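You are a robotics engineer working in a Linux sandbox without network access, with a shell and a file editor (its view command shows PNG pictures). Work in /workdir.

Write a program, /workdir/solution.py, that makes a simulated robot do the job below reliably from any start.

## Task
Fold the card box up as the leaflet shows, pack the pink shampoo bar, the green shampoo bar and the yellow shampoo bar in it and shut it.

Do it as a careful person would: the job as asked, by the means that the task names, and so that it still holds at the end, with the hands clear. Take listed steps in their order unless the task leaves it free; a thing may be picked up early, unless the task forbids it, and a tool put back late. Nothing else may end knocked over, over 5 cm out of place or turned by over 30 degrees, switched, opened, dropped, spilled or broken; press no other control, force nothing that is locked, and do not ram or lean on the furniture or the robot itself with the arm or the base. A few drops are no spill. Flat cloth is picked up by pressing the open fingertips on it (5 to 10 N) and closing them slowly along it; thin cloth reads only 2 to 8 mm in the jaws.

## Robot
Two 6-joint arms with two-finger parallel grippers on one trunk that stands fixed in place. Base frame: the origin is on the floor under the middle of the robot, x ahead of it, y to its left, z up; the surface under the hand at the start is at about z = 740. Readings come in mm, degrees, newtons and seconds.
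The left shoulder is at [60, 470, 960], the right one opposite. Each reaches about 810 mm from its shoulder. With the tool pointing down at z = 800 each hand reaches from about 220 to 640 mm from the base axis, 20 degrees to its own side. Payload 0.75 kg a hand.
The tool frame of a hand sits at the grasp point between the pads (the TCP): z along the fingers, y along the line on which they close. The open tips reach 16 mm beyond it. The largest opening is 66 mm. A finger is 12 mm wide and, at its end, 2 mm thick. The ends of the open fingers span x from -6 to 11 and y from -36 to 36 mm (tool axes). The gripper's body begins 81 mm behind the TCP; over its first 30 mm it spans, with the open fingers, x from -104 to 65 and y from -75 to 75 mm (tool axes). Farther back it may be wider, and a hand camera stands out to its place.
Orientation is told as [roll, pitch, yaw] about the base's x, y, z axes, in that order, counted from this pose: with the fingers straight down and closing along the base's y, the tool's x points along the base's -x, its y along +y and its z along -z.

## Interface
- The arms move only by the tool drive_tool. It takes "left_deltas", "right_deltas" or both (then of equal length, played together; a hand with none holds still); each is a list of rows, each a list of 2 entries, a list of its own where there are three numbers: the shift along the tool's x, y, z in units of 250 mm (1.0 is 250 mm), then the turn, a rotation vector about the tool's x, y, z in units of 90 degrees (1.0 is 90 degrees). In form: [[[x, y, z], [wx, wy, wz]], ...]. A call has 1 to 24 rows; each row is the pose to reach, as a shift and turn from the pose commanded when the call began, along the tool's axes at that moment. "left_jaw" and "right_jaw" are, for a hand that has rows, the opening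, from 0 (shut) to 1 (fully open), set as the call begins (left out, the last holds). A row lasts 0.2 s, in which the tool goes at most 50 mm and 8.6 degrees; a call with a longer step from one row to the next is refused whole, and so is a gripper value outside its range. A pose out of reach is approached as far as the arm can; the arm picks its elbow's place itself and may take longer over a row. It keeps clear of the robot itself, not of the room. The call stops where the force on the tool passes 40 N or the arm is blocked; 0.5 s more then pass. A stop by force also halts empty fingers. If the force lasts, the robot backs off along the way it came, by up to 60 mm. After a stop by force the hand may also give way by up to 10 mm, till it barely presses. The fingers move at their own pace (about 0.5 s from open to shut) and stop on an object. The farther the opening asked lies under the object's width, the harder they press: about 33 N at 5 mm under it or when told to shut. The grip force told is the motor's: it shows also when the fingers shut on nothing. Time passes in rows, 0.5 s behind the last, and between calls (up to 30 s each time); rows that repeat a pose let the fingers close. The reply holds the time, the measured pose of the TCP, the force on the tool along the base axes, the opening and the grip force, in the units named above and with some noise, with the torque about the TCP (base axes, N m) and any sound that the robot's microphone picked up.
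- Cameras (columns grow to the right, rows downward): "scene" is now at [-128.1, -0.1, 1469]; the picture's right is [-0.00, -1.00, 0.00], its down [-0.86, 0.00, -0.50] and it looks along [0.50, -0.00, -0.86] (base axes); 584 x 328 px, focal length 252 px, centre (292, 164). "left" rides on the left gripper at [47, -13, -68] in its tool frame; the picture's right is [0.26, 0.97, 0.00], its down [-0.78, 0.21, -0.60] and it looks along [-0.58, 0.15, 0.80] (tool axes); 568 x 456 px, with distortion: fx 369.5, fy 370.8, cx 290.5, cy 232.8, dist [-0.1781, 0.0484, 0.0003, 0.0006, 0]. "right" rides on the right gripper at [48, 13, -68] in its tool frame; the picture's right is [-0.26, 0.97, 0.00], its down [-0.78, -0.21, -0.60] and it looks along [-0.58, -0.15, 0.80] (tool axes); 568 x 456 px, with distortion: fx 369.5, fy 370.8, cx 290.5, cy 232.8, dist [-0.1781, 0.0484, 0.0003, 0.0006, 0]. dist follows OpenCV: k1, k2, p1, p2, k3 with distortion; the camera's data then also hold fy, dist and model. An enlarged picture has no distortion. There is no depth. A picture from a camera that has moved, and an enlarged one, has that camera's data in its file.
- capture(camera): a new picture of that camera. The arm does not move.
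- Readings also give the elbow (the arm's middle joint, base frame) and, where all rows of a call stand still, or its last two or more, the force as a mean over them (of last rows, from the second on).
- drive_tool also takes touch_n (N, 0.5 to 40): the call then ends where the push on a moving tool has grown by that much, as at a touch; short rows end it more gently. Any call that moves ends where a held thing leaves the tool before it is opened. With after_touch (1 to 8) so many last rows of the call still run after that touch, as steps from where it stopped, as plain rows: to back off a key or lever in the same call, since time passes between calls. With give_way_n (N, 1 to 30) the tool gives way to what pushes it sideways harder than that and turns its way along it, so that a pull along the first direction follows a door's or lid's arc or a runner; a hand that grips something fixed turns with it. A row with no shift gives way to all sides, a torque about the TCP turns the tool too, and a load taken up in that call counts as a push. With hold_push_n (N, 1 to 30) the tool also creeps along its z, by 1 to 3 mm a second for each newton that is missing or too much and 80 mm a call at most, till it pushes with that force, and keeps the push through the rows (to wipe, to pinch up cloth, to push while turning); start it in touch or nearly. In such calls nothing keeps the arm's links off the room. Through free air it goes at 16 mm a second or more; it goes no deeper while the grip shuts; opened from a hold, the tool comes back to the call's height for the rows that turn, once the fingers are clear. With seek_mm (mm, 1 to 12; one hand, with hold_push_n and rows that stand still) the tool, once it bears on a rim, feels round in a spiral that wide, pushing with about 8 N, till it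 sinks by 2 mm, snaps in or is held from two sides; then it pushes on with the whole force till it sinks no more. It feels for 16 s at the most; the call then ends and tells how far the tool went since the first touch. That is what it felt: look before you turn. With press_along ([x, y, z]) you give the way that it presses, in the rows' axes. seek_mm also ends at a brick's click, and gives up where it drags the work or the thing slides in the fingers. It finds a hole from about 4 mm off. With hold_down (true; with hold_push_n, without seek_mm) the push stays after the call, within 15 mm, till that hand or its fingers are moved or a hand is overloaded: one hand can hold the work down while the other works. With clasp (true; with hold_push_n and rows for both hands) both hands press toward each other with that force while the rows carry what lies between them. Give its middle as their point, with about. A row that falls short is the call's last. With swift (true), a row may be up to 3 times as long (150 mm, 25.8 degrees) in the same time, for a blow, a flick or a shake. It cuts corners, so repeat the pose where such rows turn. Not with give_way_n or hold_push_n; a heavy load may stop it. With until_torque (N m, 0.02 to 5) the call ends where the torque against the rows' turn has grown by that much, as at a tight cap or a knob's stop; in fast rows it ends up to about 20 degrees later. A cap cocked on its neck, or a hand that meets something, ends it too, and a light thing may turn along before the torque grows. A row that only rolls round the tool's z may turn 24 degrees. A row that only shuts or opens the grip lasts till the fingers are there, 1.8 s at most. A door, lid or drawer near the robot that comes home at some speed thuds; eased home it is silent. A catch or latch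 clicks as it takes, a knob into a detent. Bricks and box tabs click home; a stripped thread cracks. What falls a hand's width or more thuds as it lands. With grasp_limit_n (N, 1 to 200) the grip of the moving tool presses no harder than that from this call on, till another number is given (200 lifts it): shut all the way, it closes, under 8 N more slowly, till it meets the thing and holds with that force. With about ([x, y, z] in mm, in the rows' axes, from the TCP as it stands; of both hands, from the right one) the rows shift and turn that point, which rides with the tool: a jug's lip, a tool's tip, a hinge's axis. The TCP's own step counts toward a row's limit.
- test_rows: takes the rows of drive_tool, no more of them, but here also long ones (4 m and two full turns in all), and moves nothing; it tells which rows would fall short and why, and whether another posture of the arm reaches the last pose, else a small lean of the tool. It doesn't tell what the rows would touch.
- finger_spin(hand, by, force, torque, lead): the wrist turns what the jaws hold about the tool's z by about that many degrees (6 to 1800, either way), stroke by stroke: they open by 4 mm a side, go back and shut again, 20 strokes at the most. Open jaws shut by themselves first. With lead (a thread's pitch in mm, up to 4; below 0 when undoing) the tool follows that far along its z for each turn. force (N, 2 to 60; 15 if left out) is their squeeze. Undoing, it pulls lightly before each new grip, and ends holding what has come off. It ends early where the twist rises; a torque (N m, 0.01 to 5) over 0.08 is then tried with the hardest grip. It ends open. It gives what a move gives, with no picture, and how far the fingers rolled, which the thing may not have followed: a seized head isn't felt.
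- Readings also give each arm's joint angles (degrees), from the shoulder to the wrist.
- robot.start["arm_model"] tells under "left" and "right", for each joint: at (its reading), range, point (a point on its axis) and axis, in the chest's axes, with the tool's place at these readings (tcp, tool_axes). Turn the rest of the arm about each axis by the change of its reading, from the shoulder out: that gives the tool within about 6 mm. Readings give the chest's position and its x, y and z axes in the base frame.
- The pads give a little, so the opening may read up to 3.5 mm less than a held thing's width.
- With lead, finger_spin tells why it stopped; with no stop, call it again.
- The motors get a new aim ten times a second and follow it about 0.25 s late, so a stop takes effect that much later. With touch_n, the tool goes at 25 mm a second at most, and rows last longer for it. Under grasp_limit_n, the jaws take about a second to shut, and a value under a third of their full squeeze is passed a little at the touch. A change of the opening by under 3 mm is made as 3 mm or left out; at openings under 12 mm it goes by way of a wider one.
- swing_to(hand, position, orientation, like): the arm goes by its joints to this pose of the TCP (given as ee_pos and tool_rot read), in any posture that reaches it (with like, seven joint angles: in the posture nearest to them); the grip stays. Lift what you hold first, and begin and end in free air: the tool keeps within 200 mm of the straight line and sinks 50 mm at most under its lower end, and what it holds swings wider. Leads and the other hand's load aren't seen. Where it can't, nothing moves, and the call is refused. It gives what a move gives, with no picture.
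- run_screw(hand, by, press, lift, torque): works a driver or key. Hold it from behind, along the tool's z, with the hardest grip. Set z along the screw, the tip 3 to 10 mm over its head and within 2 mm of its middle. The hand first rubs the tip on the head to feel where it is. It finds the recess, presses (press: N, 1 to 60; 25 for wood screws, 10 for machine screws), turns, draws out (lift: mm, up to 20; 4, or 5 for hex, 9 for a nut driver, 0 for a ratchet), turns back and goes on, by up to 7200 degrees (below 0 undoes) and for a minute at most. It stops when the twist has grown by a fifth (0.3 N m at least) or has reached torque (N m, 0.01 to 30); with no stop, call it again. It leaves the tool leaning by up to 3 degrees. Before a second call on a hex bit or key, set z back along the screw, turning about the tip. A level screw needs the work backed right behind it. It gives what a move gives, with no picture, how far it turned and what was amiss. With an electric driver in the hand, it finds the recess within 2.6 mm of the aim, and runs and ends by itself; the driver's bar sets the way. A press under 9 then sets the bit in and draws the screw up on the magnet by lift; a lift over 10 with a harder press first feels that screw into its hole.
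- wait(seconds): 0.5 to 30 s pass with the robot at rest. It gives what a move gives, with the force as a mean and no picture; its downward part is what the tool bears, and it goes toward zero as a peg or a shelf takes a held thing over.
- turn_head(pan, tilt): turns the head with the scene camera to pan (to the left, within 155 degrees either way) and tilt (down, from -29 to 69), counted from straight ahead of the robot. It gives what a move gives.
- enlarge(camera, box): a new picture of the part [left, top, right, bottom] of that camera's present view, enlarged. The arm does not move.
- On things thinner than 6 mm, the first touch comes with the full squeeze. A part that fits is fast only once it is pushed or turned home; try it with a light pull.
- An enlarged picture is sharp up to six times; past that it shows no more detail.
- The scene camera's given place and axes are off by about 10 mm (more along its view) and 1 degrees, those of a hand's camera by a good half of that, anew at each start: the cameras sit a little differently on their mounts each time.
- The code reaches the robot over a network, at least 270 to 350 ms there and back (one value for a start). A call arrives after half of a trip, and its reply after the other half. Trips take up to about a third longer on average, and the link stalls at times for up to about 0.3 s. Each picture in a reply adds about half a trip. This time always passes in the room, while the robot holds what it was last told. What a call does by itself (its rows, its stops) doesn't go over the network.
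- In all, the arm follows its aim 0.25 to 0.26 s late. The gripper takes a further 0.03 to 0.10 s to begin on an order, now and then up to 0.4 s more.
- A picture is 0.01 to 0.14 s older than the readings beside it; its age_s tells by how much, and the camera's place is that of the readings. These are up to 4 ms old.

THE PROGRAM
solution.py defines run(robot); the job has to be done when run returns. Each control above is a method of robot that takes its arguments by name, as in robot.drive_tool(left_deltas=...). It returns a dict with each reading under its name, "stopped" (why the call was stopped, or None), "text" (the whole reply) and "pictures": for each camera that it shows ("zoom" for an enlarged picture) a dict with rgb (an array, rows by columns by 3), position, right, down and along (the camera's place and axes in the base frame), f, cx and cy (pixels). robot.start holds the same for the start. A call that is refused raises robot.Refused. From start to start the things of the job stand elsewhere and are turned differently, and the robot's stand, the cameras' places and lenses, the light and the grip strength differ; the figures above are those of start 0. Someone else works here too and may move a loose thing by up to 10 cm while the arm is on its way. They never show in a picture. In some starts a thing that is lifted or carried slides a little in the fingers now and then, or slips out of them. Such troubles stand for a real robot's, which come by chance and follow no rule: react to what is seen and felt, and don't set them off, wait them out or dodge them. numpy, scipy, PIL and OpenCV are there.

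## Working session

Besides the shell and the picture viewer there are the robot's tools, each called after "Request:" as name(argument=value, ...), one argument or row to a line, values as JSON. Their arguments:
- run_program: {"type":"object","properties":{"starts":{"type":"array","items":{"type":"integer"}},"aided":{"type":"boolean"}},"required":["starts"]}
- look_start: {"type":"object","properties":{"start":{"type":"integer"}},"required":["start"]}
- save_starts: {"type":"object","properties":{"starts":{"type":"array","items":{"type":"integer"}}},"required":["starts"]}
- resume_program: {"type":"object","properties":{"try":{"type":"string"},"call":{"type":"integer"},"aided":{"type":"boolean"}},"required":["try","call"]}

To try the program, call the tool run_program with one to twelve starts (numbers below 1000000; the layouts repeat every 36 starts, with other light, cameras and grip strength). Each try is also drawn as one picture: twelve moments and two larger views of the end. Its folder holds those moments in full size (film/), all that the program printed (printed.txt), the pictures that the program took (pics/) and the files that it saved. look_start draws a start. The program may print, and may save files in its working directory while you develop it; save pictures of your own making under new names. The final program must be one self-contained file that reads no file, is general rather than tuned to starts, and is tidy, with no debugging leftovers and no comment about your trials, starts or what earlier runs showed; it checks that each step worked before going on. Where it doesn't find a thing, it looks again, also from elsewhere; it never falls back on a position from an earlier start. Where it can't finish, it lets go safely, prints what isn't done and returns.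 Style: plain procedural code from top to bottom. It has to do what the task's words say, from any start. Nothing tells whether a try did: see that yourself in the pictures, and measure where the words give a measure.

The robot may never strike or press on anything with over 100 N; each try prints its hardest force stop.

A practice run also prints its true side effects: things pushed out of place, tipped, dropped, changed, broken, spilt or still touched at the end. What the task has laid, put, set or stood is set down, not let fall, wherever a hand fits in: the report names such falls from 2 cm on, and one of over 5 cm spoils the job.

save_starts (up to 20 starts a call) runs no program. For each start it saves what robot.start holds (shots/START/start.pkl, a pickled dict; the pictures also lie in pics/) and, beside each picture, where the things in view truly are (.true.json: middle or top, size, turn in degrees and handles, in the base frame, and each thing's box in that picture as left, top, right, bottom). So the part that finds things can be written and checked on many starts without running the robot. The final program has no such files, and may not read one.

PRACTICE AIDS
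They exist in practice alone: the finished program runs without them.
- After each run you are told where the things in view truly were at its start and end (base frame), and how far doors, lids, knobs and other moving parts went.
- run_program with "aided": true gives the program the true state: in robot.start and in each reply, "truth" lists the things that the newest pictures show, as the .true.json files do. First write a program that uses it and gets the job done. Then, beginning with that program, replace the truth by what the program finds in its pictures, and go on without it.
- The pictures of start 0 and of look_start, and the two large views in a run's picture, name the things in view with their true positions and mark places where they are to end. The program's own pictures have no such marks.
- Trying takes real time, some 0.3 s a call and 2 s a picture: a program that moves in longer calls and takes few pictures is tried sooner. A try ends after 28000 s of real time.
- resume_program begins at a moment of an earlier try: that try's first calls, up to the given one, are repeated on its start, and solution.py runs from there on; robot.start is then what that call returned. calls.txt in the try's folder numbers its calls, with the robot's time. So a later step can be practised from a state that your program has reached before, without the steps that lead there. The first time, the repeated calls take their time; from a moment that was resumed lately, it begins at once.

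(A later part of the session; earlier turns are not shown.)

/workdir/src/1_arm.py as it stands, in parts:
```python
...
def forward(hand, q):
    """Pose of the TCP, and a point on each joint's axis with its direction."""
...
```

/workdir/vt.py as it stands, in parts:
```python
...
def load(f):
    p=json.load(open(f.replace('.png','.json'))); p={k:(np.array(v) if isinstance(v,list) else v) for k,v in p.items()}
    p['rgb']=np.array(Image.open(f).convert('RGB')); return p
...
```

```bash
cd /workdir && cat src/6_pack.py; sed -n '/^[ 0-9]*[0-9]s ==== STEP 10/,$p' runs/122_start243/dbg.txt | cut -c1-180 | head -40
```

```text
# ---------------------------------------------------------------- the shampoo bars

COLOURS = ('pink', 'green', 'yellow')
HUES = {'pink': (.4, -.3), 'green': (-.31, .17), 'yellow': (.04, .57),
        'board': (-.17, -.12), 'label': (-.06, -.15), 'table': (0, 0), 'card': (.09, .1)}
BAR = np.array([(x, y, z) for x, y in [(25, 23), (23, 25), (-23, 25), (-25, 23), (-25, -23), (-23, -25),
                                      (23, -25), (25, -23)] for z in (1, 19)], float)
BOARD = np.array(list(itertools.product(np.linspace(-55, 55, 17), np.linspace(-140, 140, 41), [0])))
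SLOTS = (52, 1, -50)
HOLD = 6.
HULL = np.array(list(itertools.product(np.linspace(-104, 100, 7), np.linspace(-75, 75, 5), (-68, -111))))


def hue_mask(picture, *names):
    """Where one of these is the nearest hue.  Card in deep shade is nearly yellow, but darker and redder."""
    hue, light = picture['hue'], picture['layers'][..., 0]
    light = light - np.percentile(light, 80)
    distances = {name: np.linalg.norm(hue - usual, axis=2) for name, usual in HUES.items()}
    distances['yellow'][hue @ (-1.2, 1) + .3 * light < .2] = np.inf
    nearest = np.argmin(list(distances.values()), axis=0)
    return np.uint8(np.isin(nearest, [list(HUES).index(name) for name in names]) & (light > -1.5))


def on_level(picture, camera, pixels, z):
    """The points at height z that these pixels show."""
    rays = rays_of(picture, pixels) @ camera[1].T
    return camera[0] + rays * (z - camera[0][2]) / np.minimum(rays[..., 2:], -.01)


def in_box_axes(p):
    return (p - box.p) @ rot(UP * box.yaw)


def in_box(p):
    return np.all(np.abs(in_box_axes(p)[:2]) < (92, 68))


def floor_under(p):
    board = np.linalg.norm(job.obstacles[:, :2] - p[:2], axis=1) < 10
    return TABLE + (CARD if in_box(p) else 8 * board.any())


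def find_bar(picture, camera, colour, foot=None):
    """The foot and turn of a bar, from a block fitted to the outline of its colour; or None.
    foot is the height of a bar that does not lie on anything."""
    speck = int(max(1, 1.2 * picture['f'] / (camera[0][2] - (foot or TABLE)))) * 2 + 1
    mask = cv2.morphologyEx(hue_mask(picture, colour), cv2.MORPH_OPEN, np.ones((speck, speck)))
    pixels = np.argwhere(mask)[:, ::-1].astype(float)
    if len(pixels) < 60:
        return None
    points = on_level(picture, camera, pixels, (foot or TABLE) + 22)
    cells = np.int32((points[:, :2] + (0, 800)) / 4).clip(0, 399)
    plan = np.zeros((400, 400), np.uint8)
    plan[cells[:, 0], cells[:, 1]] = 1
    count, groups = cv2.connectedComponents(cv2.dilate(plan, np.ones((7, 7))))
    ways = np.array([(cos(a), sin(a)) for a in range(0, 360, 10)]).T
    bars = []
    for k in range(1, count):
        own = groups[cells[:, 0], cells[:, 1]] == k
        size, middle = np.ptp(points[own, :2], axis=0), points[own].mean(0)
        if size.min() < 25 or size.max() > 115 or not 150 < middle[0] < 760:
            continue
        z, extent = foot or floor_under(middle), (pixels[own] @ ways).max(0) + .5
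        scale = np.linalg.norm(middle - camera[0]) / picture['f']
        unhidden = BAR[:, 2] > (11 if in_box(middle) and not foot else 0)

        def misfit(x):
            block = project(picture, camera, (x[0], x[1], z) + BAR @ rot(UP * x[2]).T) @ ways - extent
            return scale * (block.max(0).clip(max=0) + block[unhidden].max(0).clip(min=0) / 2)

        for yaw in (0, 30, 60):
            fit = least_squares(misfit, (*middle[:2], yaw), loss='soft_l1', diff_step=1e-4)
            bars.append(SimpleNamespace(p=vec(*fit.x[:2], z), yaw=fit.x[2], error=np.abs(fit.fun).mean()))
    return min((bar for bar in bars if bar.error < 4), key=lambda bar: bar.error, default=None)


def table_picture():
    return scene_picture(np.array([(440, -200, TABLE), (440, 330, TABLE)]), 230)


def find_board(picture, near):
    """The middle of the board's top and the direction of its length, to the left, by sliding its
    outline over a view from above."""
    grid = np.dstack(np.meshgrid(*[np.arange(-320, 321, 4)] * 2, [0])).reshape(161, 161, 3)
    points = grid + (*near[:2], TABLE + 8)
    mask = hue_mask(picture, 'board', 'label', *COLOURS) & (picture['layers'][..., 2] > 0)
    plan, fits = np.float32(sample(mask, project(picture, rig.scene_pose, points))[..., 0]), []
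    for yaw in range(-90, 90, 2):
        outside = (np.abs(grid[38:-38, 38:-38] @ rot(UP * yaw))[..., :2] - (55, 140)).max(2)
        pattern = np.float32(((outside < 0) * 2 - (outside < 20)) / (outside < 0).sum())
        score = cv2.matchTemplate(plan, pattern, cv2.TM_CCORR)
        fits.append((score.max(), yaw, points[42:-42, 42:-42].reshape(-1, 3)[score.argmax()]))
    score, yaw, middle = max(fits, key=lambda fit: fit[0])
    if score < .4:
        raise Trouble('the board is not in sight')
    job.obstacles = middle + BOARD @ rot(UP * yaw).T
    return middle, rot(UP * yaw)[:, 1]


def survey():
    """Note where the bars and their board lie.  Returns the board's place."""
    picture = table_picture()
    bars = [find_bar(picture, rig.scene_pose, colour) for colour in COLOURS]
    bars = [bar for bar in bars if bar] or [locate_bar(COLOURS[0])]
    board = find_board(picture, np.mean([bar.p for bar in bars], axis=0))
    job.obstacles = np.vstack([job.obstacles] + [bar.p + BAR[1::2] @ rot(UP * bar.yaw).T + 8 * UP for bar in bars])
    return board


def make_room():
    """Push the board aside if it lies where the box must stand to be reached by both hands."""
    for _ in range(3):
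        middle, way = survey()
        lack = 28 - job.obstacles[job.obstacles[:, 0] < 450, 1].min(initial=28)
        if lack < 36:
            return
        if job.board_home is None:
            job.board_home = middle
        shove('right', middle - 155 * way - 8 * UP, (15 + lack) * way, 3)
    raise Trouble('the board is in the way')


def return_board():
    """If the board was pushed aside, move the shut box on and slide the board back."""
    if job.board_home is None:
        return
    for _ in range(4):
        middle, _ = find_board(table_picture(), job.board_home)
        by = job.board_home - middle
        if np.linalg.norm(by) < 18:
            return
        lack = corners(box.p, box.yaw)[:, 1].max() - job.obstacles[:, 1].min() - by[1]
        if lack > -5:
            shove('left', on_box(0, -90, 24), along_box(0, lack + 32), 0)
            box.p = box.p + along_box(0, lack + 15)
            if not is_shut():
                raise Trouble('the box is not seen shut at its new place')
        drag('left', middle + 80 * unit(by), .95 * by)
        park('left')
    raise Trouble('the board is not back in its place')


def grasp_axes(toward, lean):
    """The tool's axes, leaning about the line on which it closes, with the camera on the low side."""
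    return axes(toward * sin(lean) - UP * cos(lean), np.cross(UP, toward))


def lean_in_box(u):
    """How far the hand may lean in the box, with the near side and the other bars under it."""
    return 12 if u > 30 else 32


def bar_pose(u, lean, height=0):
    """The pose that holds a bar over its place."""
    allowed = min(lean, lean_in_box(u))
    height += 25 * sin(lean - allowed)
    return tips_at(on_box(u, 0, CARD + HOLD + height), grasp_axes(along_box(-1, 0), allowed))


def off_the_table(p, R):
    """How deep the hand would reach into the room beyond the board, where a low shelf stands."""
    x, y, z = (p + HULL @ R.T).T
    end = max(310, job.obstacles[:, 1].max() + 15)
    return np.min([x - 510, y - end, TABLE + 125 - z], axis=0).max(initial=0)


def plan_grasp(bar, u):
    """The least lean at which the left hand reaches both a bar and its place, and the grasp."""
    ways = []
    for lean, k in itertools.product(range(0, 45, 4), range(4)):
        toward = rot(UP * (bar.yaw + 90 * k)) @ (1, 0, 0)
        grasp = tips_at(bar.p + HOLD * UP, grasp_axes(toward, lean))
        poses = grasp, (grasp[0] - 70 * grasp[1][:, 2], grasp[1]), bar_pose(u - 8, lean), bar_pose(u - 8, lean, 60)
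        room = min(4, *(leeway('left', *goal) for goal in poses))
        merit = 20 * room - lean + 10 * toward @ unit(bar.p - SHOULDER['left']) - 5 * off_the_table(*grasp)
        if not in_box(bar.p) or toward @ along_box(-1, 0) > .7 and lean <= lean_in_box(in_box_axes(bar.p)[0]):
            ways.append((merit, lean, grasp))
    return max(ways, key=lambda way: way[0])[1:]


def locate_bar(colour):
    """Find a bar from the head, or else from the left hand."""
    for hand in HANDS:
        park(hand)
    bar = find_bar(table_picture(), rig.scene_pose, colour)
    for target in (box.p, vec(300, 120, TABLE), vec(480, 150, TABLE), vec(380, 350, TABLE)):
        if not bar:
            R = rot(UP * heading(target - SHOULDER['left'])) @ DOWN
            bar = find_bar(*glance('left', target, R, 300), colour)
    if not bar:
        raise Trouble(f'the {colour} bar is not in sight')
    return bar


def bar_in_fingers(view, colour, foot):
    """Where a bar with its foot at this height is, seen from the left fingertips."""
    bar = find_bar(*view, colour, foot)
    return bar and (bar.p - fingertip('left')) * (1, 1, 0)


def colour_in_fingers(view, colour):
    """Which pixels of the left hand's picture show this colour close to its fingertips."""
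    mask, tips = hue_mask(view[0], colour) > 0, fingertip('left')
    points = on_level(*view, np.dstack(np.indices(mask.shape)[::-1]), tips[2] + 12)
    return mask & (np.linalg.norm(points - tips, axis=2) < 42)


def holds_bar():
    return 42 < width('left') < 55


def check_hold(colour, before):
    """Look whether a bar still lies in the fingers as it did before.  Returns that view."""
    view = look_now('left')
    if not holds_bar() or colour_in_fingers(view, colour)[before].sum() < .65 * before.sum():
        raise Trouble('it has slipped')
    return view


def take_bar(colour, grasp):
    """Grip a bar by its sides, unless it is no longer where it was."""
    p, R = grasp
    travel('left', (p - 70 * R[:, 2], R), jaw=OPEN, grasp_limit_n=15)
    go('left', grasp, step=20, hold=1)
    offset = bar_in_fingers(look_now('left'), colour, floor_under(fingertip('left')))
    if offset is None or np.linalg.norm(offset) > 9:
        return False
    grip('left', 0, 6)
    return holds_bar()


def place_bar(colour, u, lean):
    """Carry a held bar low over the table and lift it over the wall.  It goes down clear of its
    neighbour, then up to that and onto the base."""
    (p, R), tips, seen = arms['left'].aim, fingertip('left'), colour_in_fingers(look_now('left'), colour)
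    held_at, clear = tips[2] - floor_under(tips), u - 9 * job.row * (colour != COLOURS[0])
    over, R_over = bar_pose(clear, lean, 60)
    go('left', (p + 32 * R[:, 2] / R[2, 2], R))
    if not in_box(p):
        before = over + along_box(0, -120)
        if holds_bar() and (p - before) @ along_box(0, -1) > 0:
            travel('left', (vec(*before[:2], p[2] + 32), R_over))
        rise('left', over[2] - pose('left')[0][2])
        check_hold(colour, seen)
        travel('left', (over, R_over))
    go('left', bar_pose(clear, lean, 30), hold=1)
    offset = bar_in_fingers(check_hold(colour, seen), colour, fingertip('left')[2] - held_at)
    shift = 0 if offset is None else np.clip(offset @ along_box(1, 0), -14, 14)
    steps = [bar_pose(at - shift, lean, height)[0] for at, height in ((clear, 30), (clear, 7), (u, 7), (u, 0))]
    drive('left', [(step, R_over) for step in steps], push=-UP, step=10, hold=1)


def put_back(grasp):
    """Return a bar to where it was taken, high enough for one that hangs askew."""
    rise('left', TABLE + 95 - fingertip('left')[2])
    travel('left', within_reach('left', grasp[0] + 75 * UP, grasp[1]))
    go('left', grasp, step=12, hold=1)


def pack_bar(colour, u):
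    """Put a bar in its place, and again until it is seen there."""
    for attempt in range(8):
        bar = locate_bar(colour)
        park('left')
        keep_in_reach()
        if in_box(bar.p):
            bar = find_bar(scene_picture(corners(box.p, box.yaw), 20), rig.scene_pose, colour)
        else:
            p, R = plan_grasp(bar, u)[1]
            bar = find_bar(*look_from('left', p - 100 * R[:, 2], R), colour)
        if not bar:
            continue
        if np.all(np.abs(in_box_axes(bar.p)[:2] - (u, 0)) < (6 + attempt / 2, 20)):
            return
        lean, grasp = plan_grasp(bar, u)
        if leeway('left', *grasp) < 2 and not in_box(bar.p):
            drag('left', bar.p + 22 * UP, 75 * unit((job.obstacles.mean(0) - bar.p) * (1, 1, 0)))
            continue
        if take_bar(colour, grasp):
            try:
                place_bar(colour, u, lean)
            except Trouble as trouble:
                print(f'Carrying the {colour} bar: {trouble}.')
                if holds_bar():
                    put_back(grasp)
        grip('left', 60)
        rise('left', 90)
    raise Trouble(f'the {colour} bar is not in its place')


def pack_bars():
    """Pack the bars in a row.  It begins at the near side, unless the first bar can only be taken with
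    more lean than there is room for at that end."""
    if not job.row:
        first, last = (plan_grasp(locate_bar(colour), SLOTS[0])[0] for colour in COLOURS[::2])
        job.row = 1 if first <= max(last, lean_in_box(SLOTS[0])) else -1
    for colour, u in zip(COLOURS, SLOTS[::job.row]):
        pack_bar(colour, u)
    for colour in COLOURS:
        if not in_box(locate_bar(colour).p):
            raise Trouble(f'the {colour} bar is not in the box')
729 1684s ==== STEP 10 pack the bars
730 1684s BAR head pink at 345,437,748 e0.8 off [ 2. -1.  0.] 0 tilt 0
731 1684s BAR head yellow at 337,257,748 e1.3 off [ 2. -0.  0.] -2 tilt 0
732 1684s BAR head pink at 345,437,748 e0.9 off [ 3. -0.  0.] 0 tilt 0
733 1684s OBS head ok -0 -1 -0.3 at 331,-58,180 P 61/68
735 1690s BAR left pink at 346,438,748 e0.3 off [4. 0. 0.] -1 tilt 0
735 1690s > take_bar pink
737 1694s    STOP stopped in row 5 (left hand): the force on the tool passed its limit at 41 N (the readings are from after the 
737 1694s TROUBLE the left hand was stopped: stopped in row 5 (left hand): the force on the tool passed its limit at 41 N (the readings are from after the stop); the commanded pose
737 1694s > let_go
744 1703s ==== STEP 10 pack the bars
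745 1703s BAR head pink at 337,409,748 e0.9 off [ 3. -0.  0.] 1 tilt 0
746 1703s OBS head ok -0 -2 -0.3 at 331,-58,180 P 61/68
748 1707s BAR left pink at 339,410,748 e0.3 off [4. 0. 0.] -0 tilt 0
748 1707s > take_bar pink
750 1710s    STOP stopped in row 5 (left hand): the force on the tool passed its limit at 47 N (the readings are from after the 
750 1710s TROUBLE the left hand was stopped: stopped in row 5 (left hand): the force on the tool passed its limit at 47 N (the readings are from after the stop); the commanded pose
750 1710s > let_go
757 1720s ==== STEP 10 pack the bars
758 1720s BAR head pink at 337,409,748 e0.9 off [ 3. -0.  0.] 2 tilt 0
759 1720s OBS head ok 0 -2 -0.3 at 331,-58,180 P 61/68
761 1724s BAR left pink at 338,410,748 e0.3 off [4. 0. 0.] -0 tilt 0
761 1724s > take_bar pink
763 1728s    STOP stopped in row 5 (left hand): the force on the tool passed its limit at 47 N (the readings are from after the 
763 1728s TROUBLE the left hand was stopped: stopped in row 5 (left hand): the force on the tool passed its limit at 47 N (the readings are from after the stop); the commanded pose
763 1728s > let_go
771 1738s ==== STEP 10 pack the bars
772 1738s BAR head pink at 337,409,748 e0.9 off [ 3. -0.  0.] 1 tilt 0
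773 1738s OBS head ok -0 -2 -0.3 at 331,-58,180 P 61/68
775 1742s BAR left pink at 339,410,748 e0.3 off [4. 0. 0.] -0 tilt 0
775 1742s > take_bar pink
777 1746s    STOP stopped in row 5 (left hand): the force on the tool passed its limit at 44 N (the readings are from after the 
777 1746s TROUBLE the left hand was stopped: stopped in row 5 (left hand): the force on the tool passed its limit at 44 N (the readings are from after the stop); the commanded pose
777 1746s > let_go
784 1756s END F 89 T 91 I 88 B 34 L -0 P 68 s+ 90 w+ 94 f+ 90 b+ 90 s- 89 w- 96 f- 90 b- 90
```

View /workdir/runs/122_start243/film.png

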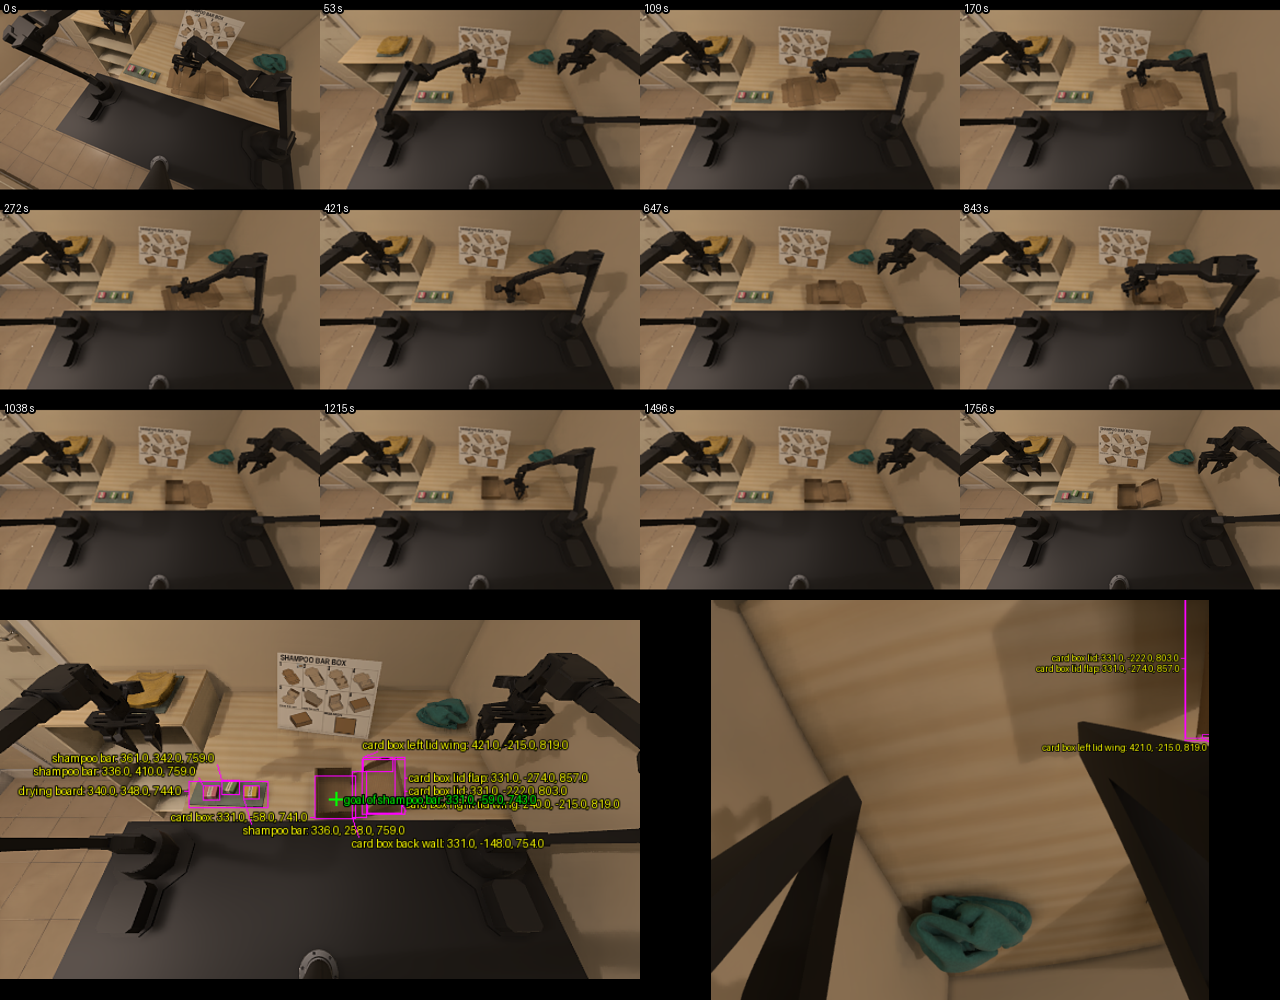

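```bash
cd /workdir && export OMP_NUM_THREADS=1 OPENBLAS_NUM_THREADS=1; cat vt.py | head -60; cat > t50.py <<'E'
from vt import *
L=pickle.load(open(sorted(glob.glob(f'runs/{sys.argv[1]}*'),key=len)[0]+'/log.pkl','rb')); a,b=map(int,sys.argv[2:4])
for e in L:
    if e['kind']=='move' and a<=e['n']<=b:
        p,R=forward(e['hand'],e['read']+e['offset'])[:2]
        print(e['n'],e['hand'][0],e['who'],'p',p.round(),'aim',e['aim'][0].round(),'z',e['aim'][1][:,2].round(2),'x',e['aim'][1][:,0].round(2),'q',np.round(e['read']),'F',e['F'])
E
python3 t50.py 122_start243 733 752; ls runs/122_start243/pics | tail -20
```

```text
"dev helpers: load the source parts into one namespace, load pictures, draw fits"
import json,pickle,glob,sys,time,os,re
import numpy as np
from PIL import Image
_src=''.join(open(f).read() for f in sorted(glob.glob('/workdir/src/[0-9]_*.py')))
exec(compile(_src,'src','exec'),globals())
warnings.simplefilter('ignore'); np.set_printoptions(precision=1,suppress=True,linewidth=200)
def load(f):
    p=json.load(open(f.replace('.png','.json'))); p={k:(np.array(v) if isinstance(v,list) else v) for k,v in p.items()}
    p['rgb']=np.array(Image.open(f).convert('RGB')); return p
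def draw(p,fit=None,eye=None,angle=None,k=1):
    im=cv2.resize(p['rgb'],None,fx=k,fy=k,interpolation=cv2.INTER_CUBIC); im=np.uint8(np.clip(im*(190/np.percentile(im,97)),0,255))
    m=fit.marks if fit else visible_marks(p,eye,angle,MARKS.kind>=0)
    for i,q in enumerate(m.pixel):
        c=(0,0,255) if not fit else (0,255,0) if m.index[i] in fit.matched else (255,0,0) if m.index[i] in fit.shown else (0,120,255)
        cv2.circle(im,(int((q[0]+.5)*k*16-8),int((q[1]+.5)*k*16-8)),16,c,-1,cv2.LINE_AA,4)
    return im
def sheet(ims,cols=3,out='/workdir/m.png',labels=None):
    h=max(i.shape[0] for i in ims); w=max(i.shape[1] for i in ims); W=np.zeros((h*((len(ims)+cols-1)//cols),w*cols,3),np.uint8)
    for k,i in enumerate(ims):
        i=np.ascontiguousarray(i)
        if labels: cv2.putText(i,str(labels[k]),(4,14),0,.5,(0,255,255),1,cv2.LINE_AA)
        W[h*(k//cols):h*(k//cols)+i.shape[0],w*(k%cols):w*(k%cols)+i.shape[1]]=i
    Image.fromarray(W).save(out)
TN={'front':'front wall','top':'wall top','inner':'inner wall','back':'back wall','lid':'lid','flap':'lid flap'}
for s,n in ((1,'right'),(-1,'left')):
    TN.update({('side',s):n+' side',('wing',s):n+' lid wing',('front ear',s):n+' front ear',('back ear',s):n+' back ear'})
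import copy
def runlog(run):
    L=pickle.load(open(f'/workdir/runs/{run}/log.pkl','rb')); F=sorted((f for f in glob.glob(f'/workdir/runs/{run}/pics/*.png') if '/000_' not in f),key=lambda f:int(os.path.basename(f).split('_')[0]))
    P=[e for e in L if e['kind']=='pic']
    for e,f in zip(P[::-1],F[::-1]): e['file']=f; assert e['cam'] in f
    return L
def restore(st):
    vars(box).update(copy.deepcopy(st['box'])); rig.scene_pose=st['scene_pose']
    for h in HANDS: vars(arms[h]).update(copy.deepcopy(st['arms'][h]))
def picof(run,e):
    global call
    rig.reading=e['reading']; p=load(e['file'])
    if e['cam'] in HANDS:
        call=lambda *a,**k:{'pictures':{e['cam']:p}}; return hand_picture(e['cam'])
    return prepare(p,[(rig.scene_pose,PLATE)])
def true_state(e):
    b=e['T']['card box']; return vec(*b['centre'][:2],TABLE),b['yaw'],{n:(e['T'].get(TN[n],{}).get('now',0) if n!='base' else 0) for n in NAMES}
def reobserve(run,e):
    "repeat an observation; returns picture, ok, last fit"
    global refine
    restore(e['state']); q=picof(run,e); fits=[]; r=refine
    def refine(*a,**k):
        f=r(*a,**k); fits.append(f); return f
    try: ok=observe(q,*e['observe'])
    finally: refine=r
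    return q,ok,fits
734 l look_from:904 p [345. 439. 869.] aim [346. 438. 870.] z [-0. -0. -1.] x [-1.  -0.1  0. ] q [  5.  -1. 131.   4.  51.  12.] F [0.7, 0.2, 2.1]
736 l take_bar:1811 p [346. 438. 840.] aim [347. 438. 840.] z [ 0. -0. -1.] x [-1.  -0.1 -0. ] q [  5.   3. 132.   4.  45.  11.] F [1.9, -1.1, 1.8]
738 l let_go:2010 p [351. 437. 784.] aim [350. 437. 784.] z [ 0. -0. -1.] x [-1. -0. -0.] q [  5.  13. 135.   4.  31.  10.] F [-4.5, -0.4, 1.2]
739 l let_go:2011 p [354. 438. 821.] aim [349. 438. 819.] z [ 0. -0. -1.] x [-1. -0. -0.] q [  5.   6. 134.   4.  38.  11.] F [-1.2, 0.5, -4.6]
740 l let_go:2012 p [352. 439. 870.] aim [349. 438. 869.] z [ 0. -0. -1.] x [-1. -0. -0.] q [  5.  -2. 131.   4.  49.  11.] F [0.2, 1.2, -4.8]
742 l let_go:2014 p [356. 439. 950.] aim [357. 438. 948.] z [ 0.3 -0.  -1. ] x [-1.  -0.1 -0.2] q [  4. -17. 131.   4.  52.  11.] F [1.2, 0.0, -2.8]
743 l let_go:2014 p [ 310.  470. 1033.] aim [ 310.  470. 1030.] z [-0. -0. -1.] x [-1. -0. -0.] q [ -2. -21. 117.   4.  84.   1.] F [-1.1, -2.1, -3.3]
747 l look_from:904 p [337. 409. 869.] aim [338. 410. 870.] z [-0.  0. -1.] x [-1.  -0.1 -0. ] q [ 11.  -2. 131.   4.  51.  17.] F [2.4, 0.7, 3.0]
749 l take_bar:1811 p [338. 409. 840.] aim [339. 410. 840.] z [ 0. -0. -1.] x [-1. -0. -0.] q [ 11.   3. 133.   4.  45.  15.] F [1.0, -1.2, 3.1]
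751 l let_go:2010 p [343. 407. 784.] aim [343. 408. 784.] z [ 0. -0. -1.] x [-1. -0. -0.] q [ 11.  13. 135.   5.  31.  14.] F [-2.9, -1.0, 0.7]
752 l let_go:2011 p [346. 408. 822.] aim [342. 408. 819.] z [ 0. -0. -1.] x [-1. -0. -0.] q [ 11.   6. 134.   4.  38.  15.] F [0.1, 1.3, -3.7]
798_left.json
798_left.png
808_zoom.json
808_zoom.png
809_zoom.json
809_zoom.png
811_left.json
811_left.png
821_zoom.json
821_zoom.png
822_zoom.json
822_zoom.png
824_left.json
824_left.png
835_zoom.json
835_zoom.png
836_zoom.json
836_zoom.png
838_left.json
838_left.png
```

```bash
cd /workdir && cat src/1_arm.py; python3 - <<'E'
import pickle,glob
s=pickle.load(open(glob.glob('/workdir/shots/*/start.pkl')[0],'rb'))
for j in s['arm_model']['left']['joints'] if 'joints' in s['arm_model']['left'] else s['arm_model']['left'].items(): print(j)
E
```

```text
"""Fold the card box as its leaflet shows, pack the three shampoo bars in it and shut it.

Lengths are in mm, angles in degrees and forces in newtons.  A pose is (position, rotation matrix).
The box frame lies in the middle of the base on the table: u runs along the front wall, v toward
the lid and z up.
"""
import itertools
import warnings
from types import SimpleNamespace

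import cv2
import numpy as np
from scipy.optimize import least_squares
from scipy.spatial.transform import Rotation


class Trouble(Exception):
    """A step did not go as planned."""


# ---------------------------------------------------------------- vectors and rotations

UP = np.array([0., 0., 1.])
DOWN = np.diag([-1., 1., -1.])
TABLE = 740.


def vec(*values):
    return np.array(values, float)


def unit(v):
    return np.asarray(v, float) / np.linalg.norm(v)


def sin(a):
    return np.sin(np.radians(a))


def cos(a):
    return np.cos(np.radians(a))


def heading(d):
    return np.degrees(np.arctan2(d[1], d[0]))


def wrap(a):
    return (a + 180) % 360 - 180


def rot(w):
    """Matrix of a rotation vector."""
    return cv2.Rodrigues(np.radians(np.asarray(w, float)))[0]


def rotvec(R):
    return np.degrees(Rotation.from_matrix(R).as_rotvec())


def axes(z, y):
    """Tool axes with the fingers along z, closing as nearly along y as can be."""
    z = unit(z)
    y = unit(y - z * (y @ z))
    return np.column_stack([np.cross(y, z), y, z])


def between(a, b, step, turn):
    """Evenly spaced poses that lead from a to b."""
    w = rotvec(b[1] @ a[1].T)
    n = int(np.ceil(max(np.linalg.norm(b[0] - a[0]) / step, np.linalg.norm(w) / turn, 1e-6)))
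    return [(a[0] + (b[0] - a[0]) * k / n, rot(w * k / n) @ a[1]) for k in range(1, n + 1)]


# ---------------------------------------------------------------- arm model

HANDS = ('left', 'right')
SIGN = {'left': 1, 'right': -1}
SHOULDER = {hand: vec(60, 470 * SIGN[hand], 960) for hand in HANDS}
PARK = {hand: SHOULDER[hand] + (250, 0, 70) for hand in HANDS}
JOINT_LOW = vec(-175, -104, 2, -175, -105, -175)
JOINT_HIGH = vec(175, 70, 178, 175, 126, 175)
FRICTION = vec(.22, .75, .55, .25, .22, .3)
STIFFNESS = vec(80, 200, 240, 55, 110, 20)
LAST_LINK = np.array([[0, 0, 1.], [0, 1, 0], [-1, 0, 0]])
TIP = 16.
OPEN = 66.


def forward(hand, q):
    """Pose of the TCP, and a point on each joint's axis with its direction."""
    s = SIGN[hand]
    joint_axes = np.array([[0, 0, -s], [0, 1, 0], [0, 1, 0], [-s, 0, 0], [0, 1, 0], [-s, 0, 0]])
    links = [SHOULDER[hand], (0, 0, 0), (59.55, 0, 300), (0, 0, 0), (300, 0, 0), (0, 0, 0)]
    p, R, points, directions = np.zeros(3), np.eye(3), [], []
    for link, axis, angle in zip(links, joint_axes, q - vec(0, 0, 90, 0, 0, 0)):
        p = p + R @ link
        points.append(p)
        directions.append(R @ axis)
        R = R @ rot(axis * angle)
    return p + R[:, 0] * 199.7, R @ LAST_LINK, np.array(points), np.array(directions)


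def inverse(hand, p, R):
    """Joint angles with the wrist bent down, or None where the arm is too short."""
    s = SIGN[hand]
    wrist = p - R[:, 2] * 199.7 - SHOULDER[hand]
    upper, d = np.hypot(59.55, 300), np.linalg.norm(wrist)
    if not 60 < d < upper + 299.5:
        return None
    swing, rise = heading(wrist), np.degrees(np.arcsin(wrist[2] / d))
    high = rise + np.degrees(np.arccos((upper ** 2 + d * d - 9e4) / (2 * upper * d)))
    low = rise - np.degrees(np.arccos((9e4 + d * d - upper ** 2) / (600 * d)))
    rest = (rot(UP * swing) @ rot((0, -low, 0))).T @ R @ LAST_LINK.T
    a, b, c = Rotation.from_matrix(rest).as_euler('XYX', degrees=True)
    return vec(-s * swing, 78.773 - high, 11.227 + high - low, -s * a, b, -s * c)


def nearest_joints(hand, p, R, q):
    """Joint angles for a pose, found from a posture close to it."""
    for _ in range(25):
        at, facing, points, directions = forward(hand, q)
        error = np.r_[p - at, 200 * np.radians(rotvec(R @ facing.T))]
        if np.abs(error).max() < .02:
            break
        J = np.vstack([np.cross(directions, at - points).T, 200 * directions.T])
        q = q + np.degrees(np.linalg.solve(J.T @ J + 25 * np.eye(6), J.T @ error))
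    return q


def leeway(hand, p, R):
    """Degrees left to the nearest joint limit; below zero where the pose is out of reach."""
    q = inverse(hand, p, R)
    if q is None:
        return -99.
    return min((q - arms[hand].offset - JOINT_LOW).min(), (JOINT_HIGH + arms[hand].offset - q).min())


def comfortable(hand, p, R):
    """Whether a pose is well within reach, with a bent wrist and the gripper clear of the robot's plate."""
    q = inverse(hand, p, R)
    body = p + np.array([(0, 75, -96), (0, -75, -96), (65, 0, -81), (-65, 0, -81), (0, 48, -35), (0, -48, -35)]) @ R.T
    return (q is not None and np.all((q > JOINT_LOW + 3)[:5] & (q < JOINT_HIGH - 3)[:5]) and q[4] > 13
            and np.all((body[:, 0] > 188) | (body[:, 2] > 880))
            and all(np.linalg.norm(p[:2] - at[:2]) > 25 or abs(p[2] - at[2]) > 80 for at in arms[hand].barred))


def lead(hand, q, way, push):
    """How far the soft joints' command must lead them: for weight, friction and a push of the tips."""
    p, R, points, directions = forward(hand, q)

    def torque(at, force):
        return np.cross(directions, (at - points) / 1000) @ force

    elbow, wrist, gripper = (torque(at, -9.81 * UP) for at in (points[2], points[4], p - R @ (15, 0, 110)))
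    sag = (vec(0, .144, 0, 0, 0, 0) * elbow + vec(0, .072, .09, 0, 0, 0) * wrist
           + vec(0, .104, .13, .585, .052, 0) * gripper)
    return FRICTION * way - sag + np.degrees(torque(p + TIP * R[:, 2], push) / STIFFNESS)


# ---------------------------------------------------------------- readings and motion

rig = SimpleNamespace(robot=None, reading={}, clicks=0, last=None, scene=None, scene_pose=None)
arms = {hand: SimpleNamespace(offset=np.zeros(6), mount=np.zeros(6), sent=None, aim=None, q=None,
                              way=np.zeros(6), stopped=False, barred=[]) for hand in HANDS}
NO_PUSH = np.zeros(3)


def call(control, **arguments):
    """Use one of the robot's controls and keep what it reads."""
    try:
        reply = getattr(rig.robot, control)(**arguments)
    except rig.robot.Refused as refusal:
        raise Trouble(f'{control} was refused: {refusal}') from None
    rig.reading.update(reply)
    rig.clicks += sum(line.count('click') for line in reply['text'].splitlines() if 'heard' in line)
    return reply


def read_pose(hand):
    turned = Rotation.from_euler('xyz', rig.reading[hand + '_tool_rot'], degrees=True)
    return vec(*rig.reading[hand + '_ee_pos']), turned.as_matrix() @ DOWN


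def read_joints(hand):
    return nearest_joints(hand, *read_pose(hand), np.delete(rig.reading[hand + '_joint angles'], 2))


def pose(hand):
    """Where the TCP truly is, after calibration."""
    return forward(hand, read_joints(hand) + arms[hand].offset)[:2]


def width(hand):
    return rig.reading[hand + '_width']


def fingertip(hand, side=0):
    p, R = pose(hand)
    return p + R @ (0, side * width(hand) / 2, TIP)


def tips_at(point, R, side=0, opening=0):
    """The pose that puts one fingertip (side 1 or -1), or the middle between both, on a point."""
    return point - R @ (0, side * opening / 2, TIP), R


def restart(hand, sent):
    """Go on from where the hand is now."""
    arm = arms[hand]
    arm.sent, arm.aim, arm.q, arm.way = sent, pose(hand), read_joints(hand) + arm.offset, np.zeros(6)


def settle(hand):
    """Send a known pose, since rows count from the last one sent.  Only for a hand in free air."""
    p, R = read_pose(hand)
    p = p + 15 * UP
    angles = Rotation.from_matrix(R @ DOWN).as_euler('xyz', degrees=True)
    call('swing_to', hand=hand, position=p.tolist(), orientation=angles.tolist())
    arms[hand].stopped = False
    restart(hand, (p, R))


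def plan_rows(hand, path, push, step, turn, still):
    """The commands that lead the true TCP along a path, each with the state that it leaves."""
    arm = arms[hand]
    sent, aim, q, way, rows = arm.sent, arm.aim, arm.q, arm.way, []
    for point in path:
        for aim in between(aim, point, step, turn):
            if leeway(hand, *aim) <= 0:
                raise Trouble(f'the {hand} hand does not reach {aim[0].round()}')
            goal = inverse(hand, *aim)
            if goal[4] < 12 or abs(goal[3] - q[3]) > 60:
                goal = nearest_joints(hand, *aim, q)
            way = way / 2 if still else np.clip(way + (goal - q) * 4, -1, 1)
            q = goal
            ahead = lead(hand, q, way, point[2] if len(point) > 2 else push)
            for sent in between(sent, forward(hand, q - arm.offset + ahead), 48, 8.4):
                rows.append((sent, aim, q, way))
    return rows


def send(hand, poses, **options):
    """Command up to 24 poses.  Returns why the call was stopped, if it was; the commands of both
    hands are then their measured poses."""
    p, R = arms[hand].sent
    options[hand + '_deltas'] = [[((at - p) @ R / 250).tolist(), (rotvec(R.T @ facing) / 90).tolist()]
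                                 for at, facing in poses]
    reply = call('drive_tool', **options)
    arms[hand].sent = poses[-1]
    stopped = reply['stopped'] or next((key for key in reply if 'out of reach' in key), None)
    for each in HANDS if stopped else ():
        p, R = read_pose(each)
        arms[each].sent, arms[each].stopped = (p + 2 * UP, R), True
    return stopped


def drive(hand, path, jaw=None, push=NO_PUSH, hold=0, step=30, turn=6, still=False, **options):
    """Move through poses; a third entry of a pose, or push, is the force that the tips exert."""
    arm, other, rig.last = arms[hand], HANDS[hand == 'left'], hand
    rows = plan_rows(hand, path, push, step, turn, still)
    rows += rows[-1:] * hold
    if jaw is not None:
        options[hand + '_jaw'] = float(np.clip(jaw / OPEN, 0, 1))
    while rows:
        holding = arms[other].sent
        stopped = send(hand, [sent for sent, *_ in rows[:24]], **options)
        if not stopped:
            _, arm.aim, arm.q, arm.way = rows[:24][-1]
            rows = rows[24:]
        elif 'left the tool' in stopped:
            # Sprung card that eases in the jaws ends a call as a lost load would; the path goes on.
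            if not parked(other):
                send(other, between(arms[other].sent, holding, 4, 2))
            done = max(1, int(stopped.split('row ')[1].split()[0]) - 1)
            last = rows[done - 1]
            rows = [(sent, *last[1:]) for sent in between(arm.sent, last[0], 48, 8.4)] + rows[done:]
        else:
            if 'out of reach' in stopped:
                arm.barred.append(rows[:24][-1][1][0])
            for each in HANDS:
                restart(each, arms[each].sent)
            raise Trouble(f'the {hand} hand was stopped: {stopped}')


def go(hand, goal, **options):
    drive(hand, [goal], **options)


def grip(hand, opening, rows=3, **options):
    go(hand, arms[hand].aim, jaw=opening, hold=rows - 1, **options)


def within_reach(hand, p, R):
    """A pose, drawn toward the shoulder as far as need be."""
    inward = unit((SHOULDER[hand] - p) * (1, 1, 0))
    return next((p + inward * d for d in range(0, 100, 4) if leeway(hand, p + inward * d, R) > .5), p), R


def rise(hand, by):
    go(hand, within_reach(hand, pose(hand)[0] + by * UP, arms[hand].aim[1]))


def press(hand, goal, force):
    """Land on something and build the push up gently."""
    p, R = goal
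    ramp = [(p, R, -UP * f) for f in np.linspace(0, force, 6)[1:]]
    drive(hand, [(p + 1.5 * UP, R)] + ramp, hold=1, still=True)


def travel(hand, goal, **options):
    """A long move by the joints that never sinks under its lower end."""
    if leeway(hand, *goal) <= 0:
        raise Trouble(f'the {hand} hand does not reach {goal[0].round()}')
    if arms[hand].stopped and parked(hand):
        settle(hand)
    start, end = arms[hand].q, inverse(hand, *goal)
    poses = [forward(hand, q)[:2] for q in np.linspace(start, end, int(np.abs(end - start).max() / 3) + 2)]
    floor = min(poses[0][0][2], goal[0][2])
    poses = [(vec(p[0], p[1], max(p[2], floor)), R) for p, R in poses]
    path = poses[:1]
    for here, ahead in zip(poses[1:], poses[2:]):
        if len(between(path[-1], ahead, 38, 7.2)) > 1:
            path.append(here)
    drive(hand, path[1:] + poses[-1:], step=40, turn=7.5, **options)


def parked(hand):
    return np.linalg.norm(arms[hand].aim[0] - PARK[hand]) < 30


def park(hand):
    """Wait high in front of the shoulder, clear of the other hand and of the head's view."""
    if arms[hand].aim[0][2] < TABLE + 150:
        travel(hand, forward(hand, arms[hand].q - vec(0, 14, 0, 0, 0, 0))[:2])
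    if not parked(hand):
        travel(hand, (PARK[hand], DOWN), jaw=OPEN, grasp_limit_n=200)
('at', [41.01, 9.28, 0.0, 79.98, 0.03, 92.02, 40.83])
('range', [[-175.0, 175.0], [-104.0, 70.0], [0.0, 0.0], [2.0, 178.0], [-175.0, 175.0], [-105.0, 126.0], [-175.0, 175.0]])
('point', [[60.0, 470.0, -48.1], [60.0, 470.0, 0.0], [60.0, 470.0, 0.0], [140.9, 399.7, 286.5], [291.8, 268.5, 289.1], [367.2, 202.9, 290.3], [365.4, 204.4, 185.6]])
('axis', [[0.0, 0.0, -1.0], [0.6561, 0.7546, 0.0], [0.0, 0.0, 0.0], [0.6561, 0.7546, 0.0], [-0.7546, 0.6561, -0.0129], [0.6561, 0.7546, -0.0005], [0.0172, -0.0143, 0.9998]])
('slides', [False, False, False, False, False, False, False])
('tcp', [363.9, 205.7, 90.6])
('tool_axes', [[-0.9999, 0.0022, 0.0164], [0.0025, 0.9999, 0.0142], [-0.0164, 0.0143, -0.9998]])
```

```bash
cd /workdir && export OMP_NUM_THREADS=1 OPENBLAS_NUM_THREADS=1; grep -n -E "^ *(73[5-9]|74[89]|75[01])\b" runs/122_start243/calls.txt | cut -c1-400; python3 - <<'E'
import pickle,numpy as np
L=pickle.load(open('runs/122_start243/log.pkl','rb')); last=None
for e in L:
    if e.get('bars') and len(e['bars'])==3:
        b=sorted([tuple(np.round(t['centre'][:2])) for t in e['bars']],key=lambda x:x[1])
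        if b!=last: print(e['n'],e['kind'],e.get('who'),b); last=b
E
cat sheet.py; python3 sheet.py 122_start243 735 748 761
```

```text
735:735 1690.2 s capture
736:736 1691.6 s drive_tool
737:737 1693.7 s drive_tool
738:738 1695.1 s drive_tool
739:739 1696.4 s drive_tool
748:748 1707.2 s capture
749:749 1708.5 s drive_tool
750:750 1710.5 s drive_tool
751:751 1712.0 s drive_tool
2 move get_ready:1997 [(np.float64(336.0), np.float64(258.0)), (np.float64(340.0), np.float64(348.0)), (np.float64(343.0), np.float64(438.0))]
738 move let_go:2010 [(np.float64(336.0), np.float64(258.0)), (np.float64(340.0), np.float64(348.0)), (np.float64(335.0), np.float64(410.0))]
751 move let_go:2010 [(np.float64(336.0), np.float64(258.0)), (np.float64(346.0), np.float64(346.0)), (np.float64(335.0), np.float64(410.0))]
752 move let_go:2011 [(np.float64(336.0), np.float64(258.0)), (np.float64(347.0), np.float64(346.0)), (np.float64(335.0), np.float64(410.0))]
764 move let_go:2010 [(np.float64(336.0), np.float64(258.0)), (np.float64(353.0), np.float64(344.0)), (np.float64(335.0), np.float64(410.0))]
778 move let_go:2010 [(np.float64(336.0), np.float64(258.0)), (np.float64(361.0), np.float64(342.0)), (np.float64(336.0), np.float64(410.0))]
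"sheet.py RUN n.. : contact sheet of pictures (by file number) -> m.png"
import sys,glob,os
from PIL import Image,ImageDraw
d=glob.glob(f'runs/{sys.argv[1]}*')[0]; F=[glob.glob(f'{d}/pics/{int(n):03d}_*.png')[0] for n in sys.argv[2:]]
c=2 if len(F)<=4 else 3; W=1260//c; H=W*2//3
S=Image.new('RGB',(c*W,((len(F)+c-1)//c)*H))
for k,f in enumerate(F):
    im=Image.open(f).convert('RGB'); w,h=im.size
    if w>h*1.5: im=im.crop(((w-h*3//2)//2,0,(w+h*3//2)//2,h))
    im.thumbnail((W,H),Image.LANCZOS)
    ImageDraw.Draw(im).text((4,4),os.path.basename(f),fill='yellow'); S.paste(im,(k%c*W,k//c*H))
S.save('m.png')Traceback (most recent call last):
  File "/workdir/sheet.py", line 4, in <module>
    d=glob.glob(f'runs/{sys.argv[1]}*')[0]; F=[glob.glob(f'{d}/pics/{int(n):03d}_*.png')[0] for n in sys.argv[2:]]
                                               ~~~~~~~~~~~~~~~~~~~~~~~~~~~~~~~~~~~~~~~~~^^^
IndexError: list index out of range
```

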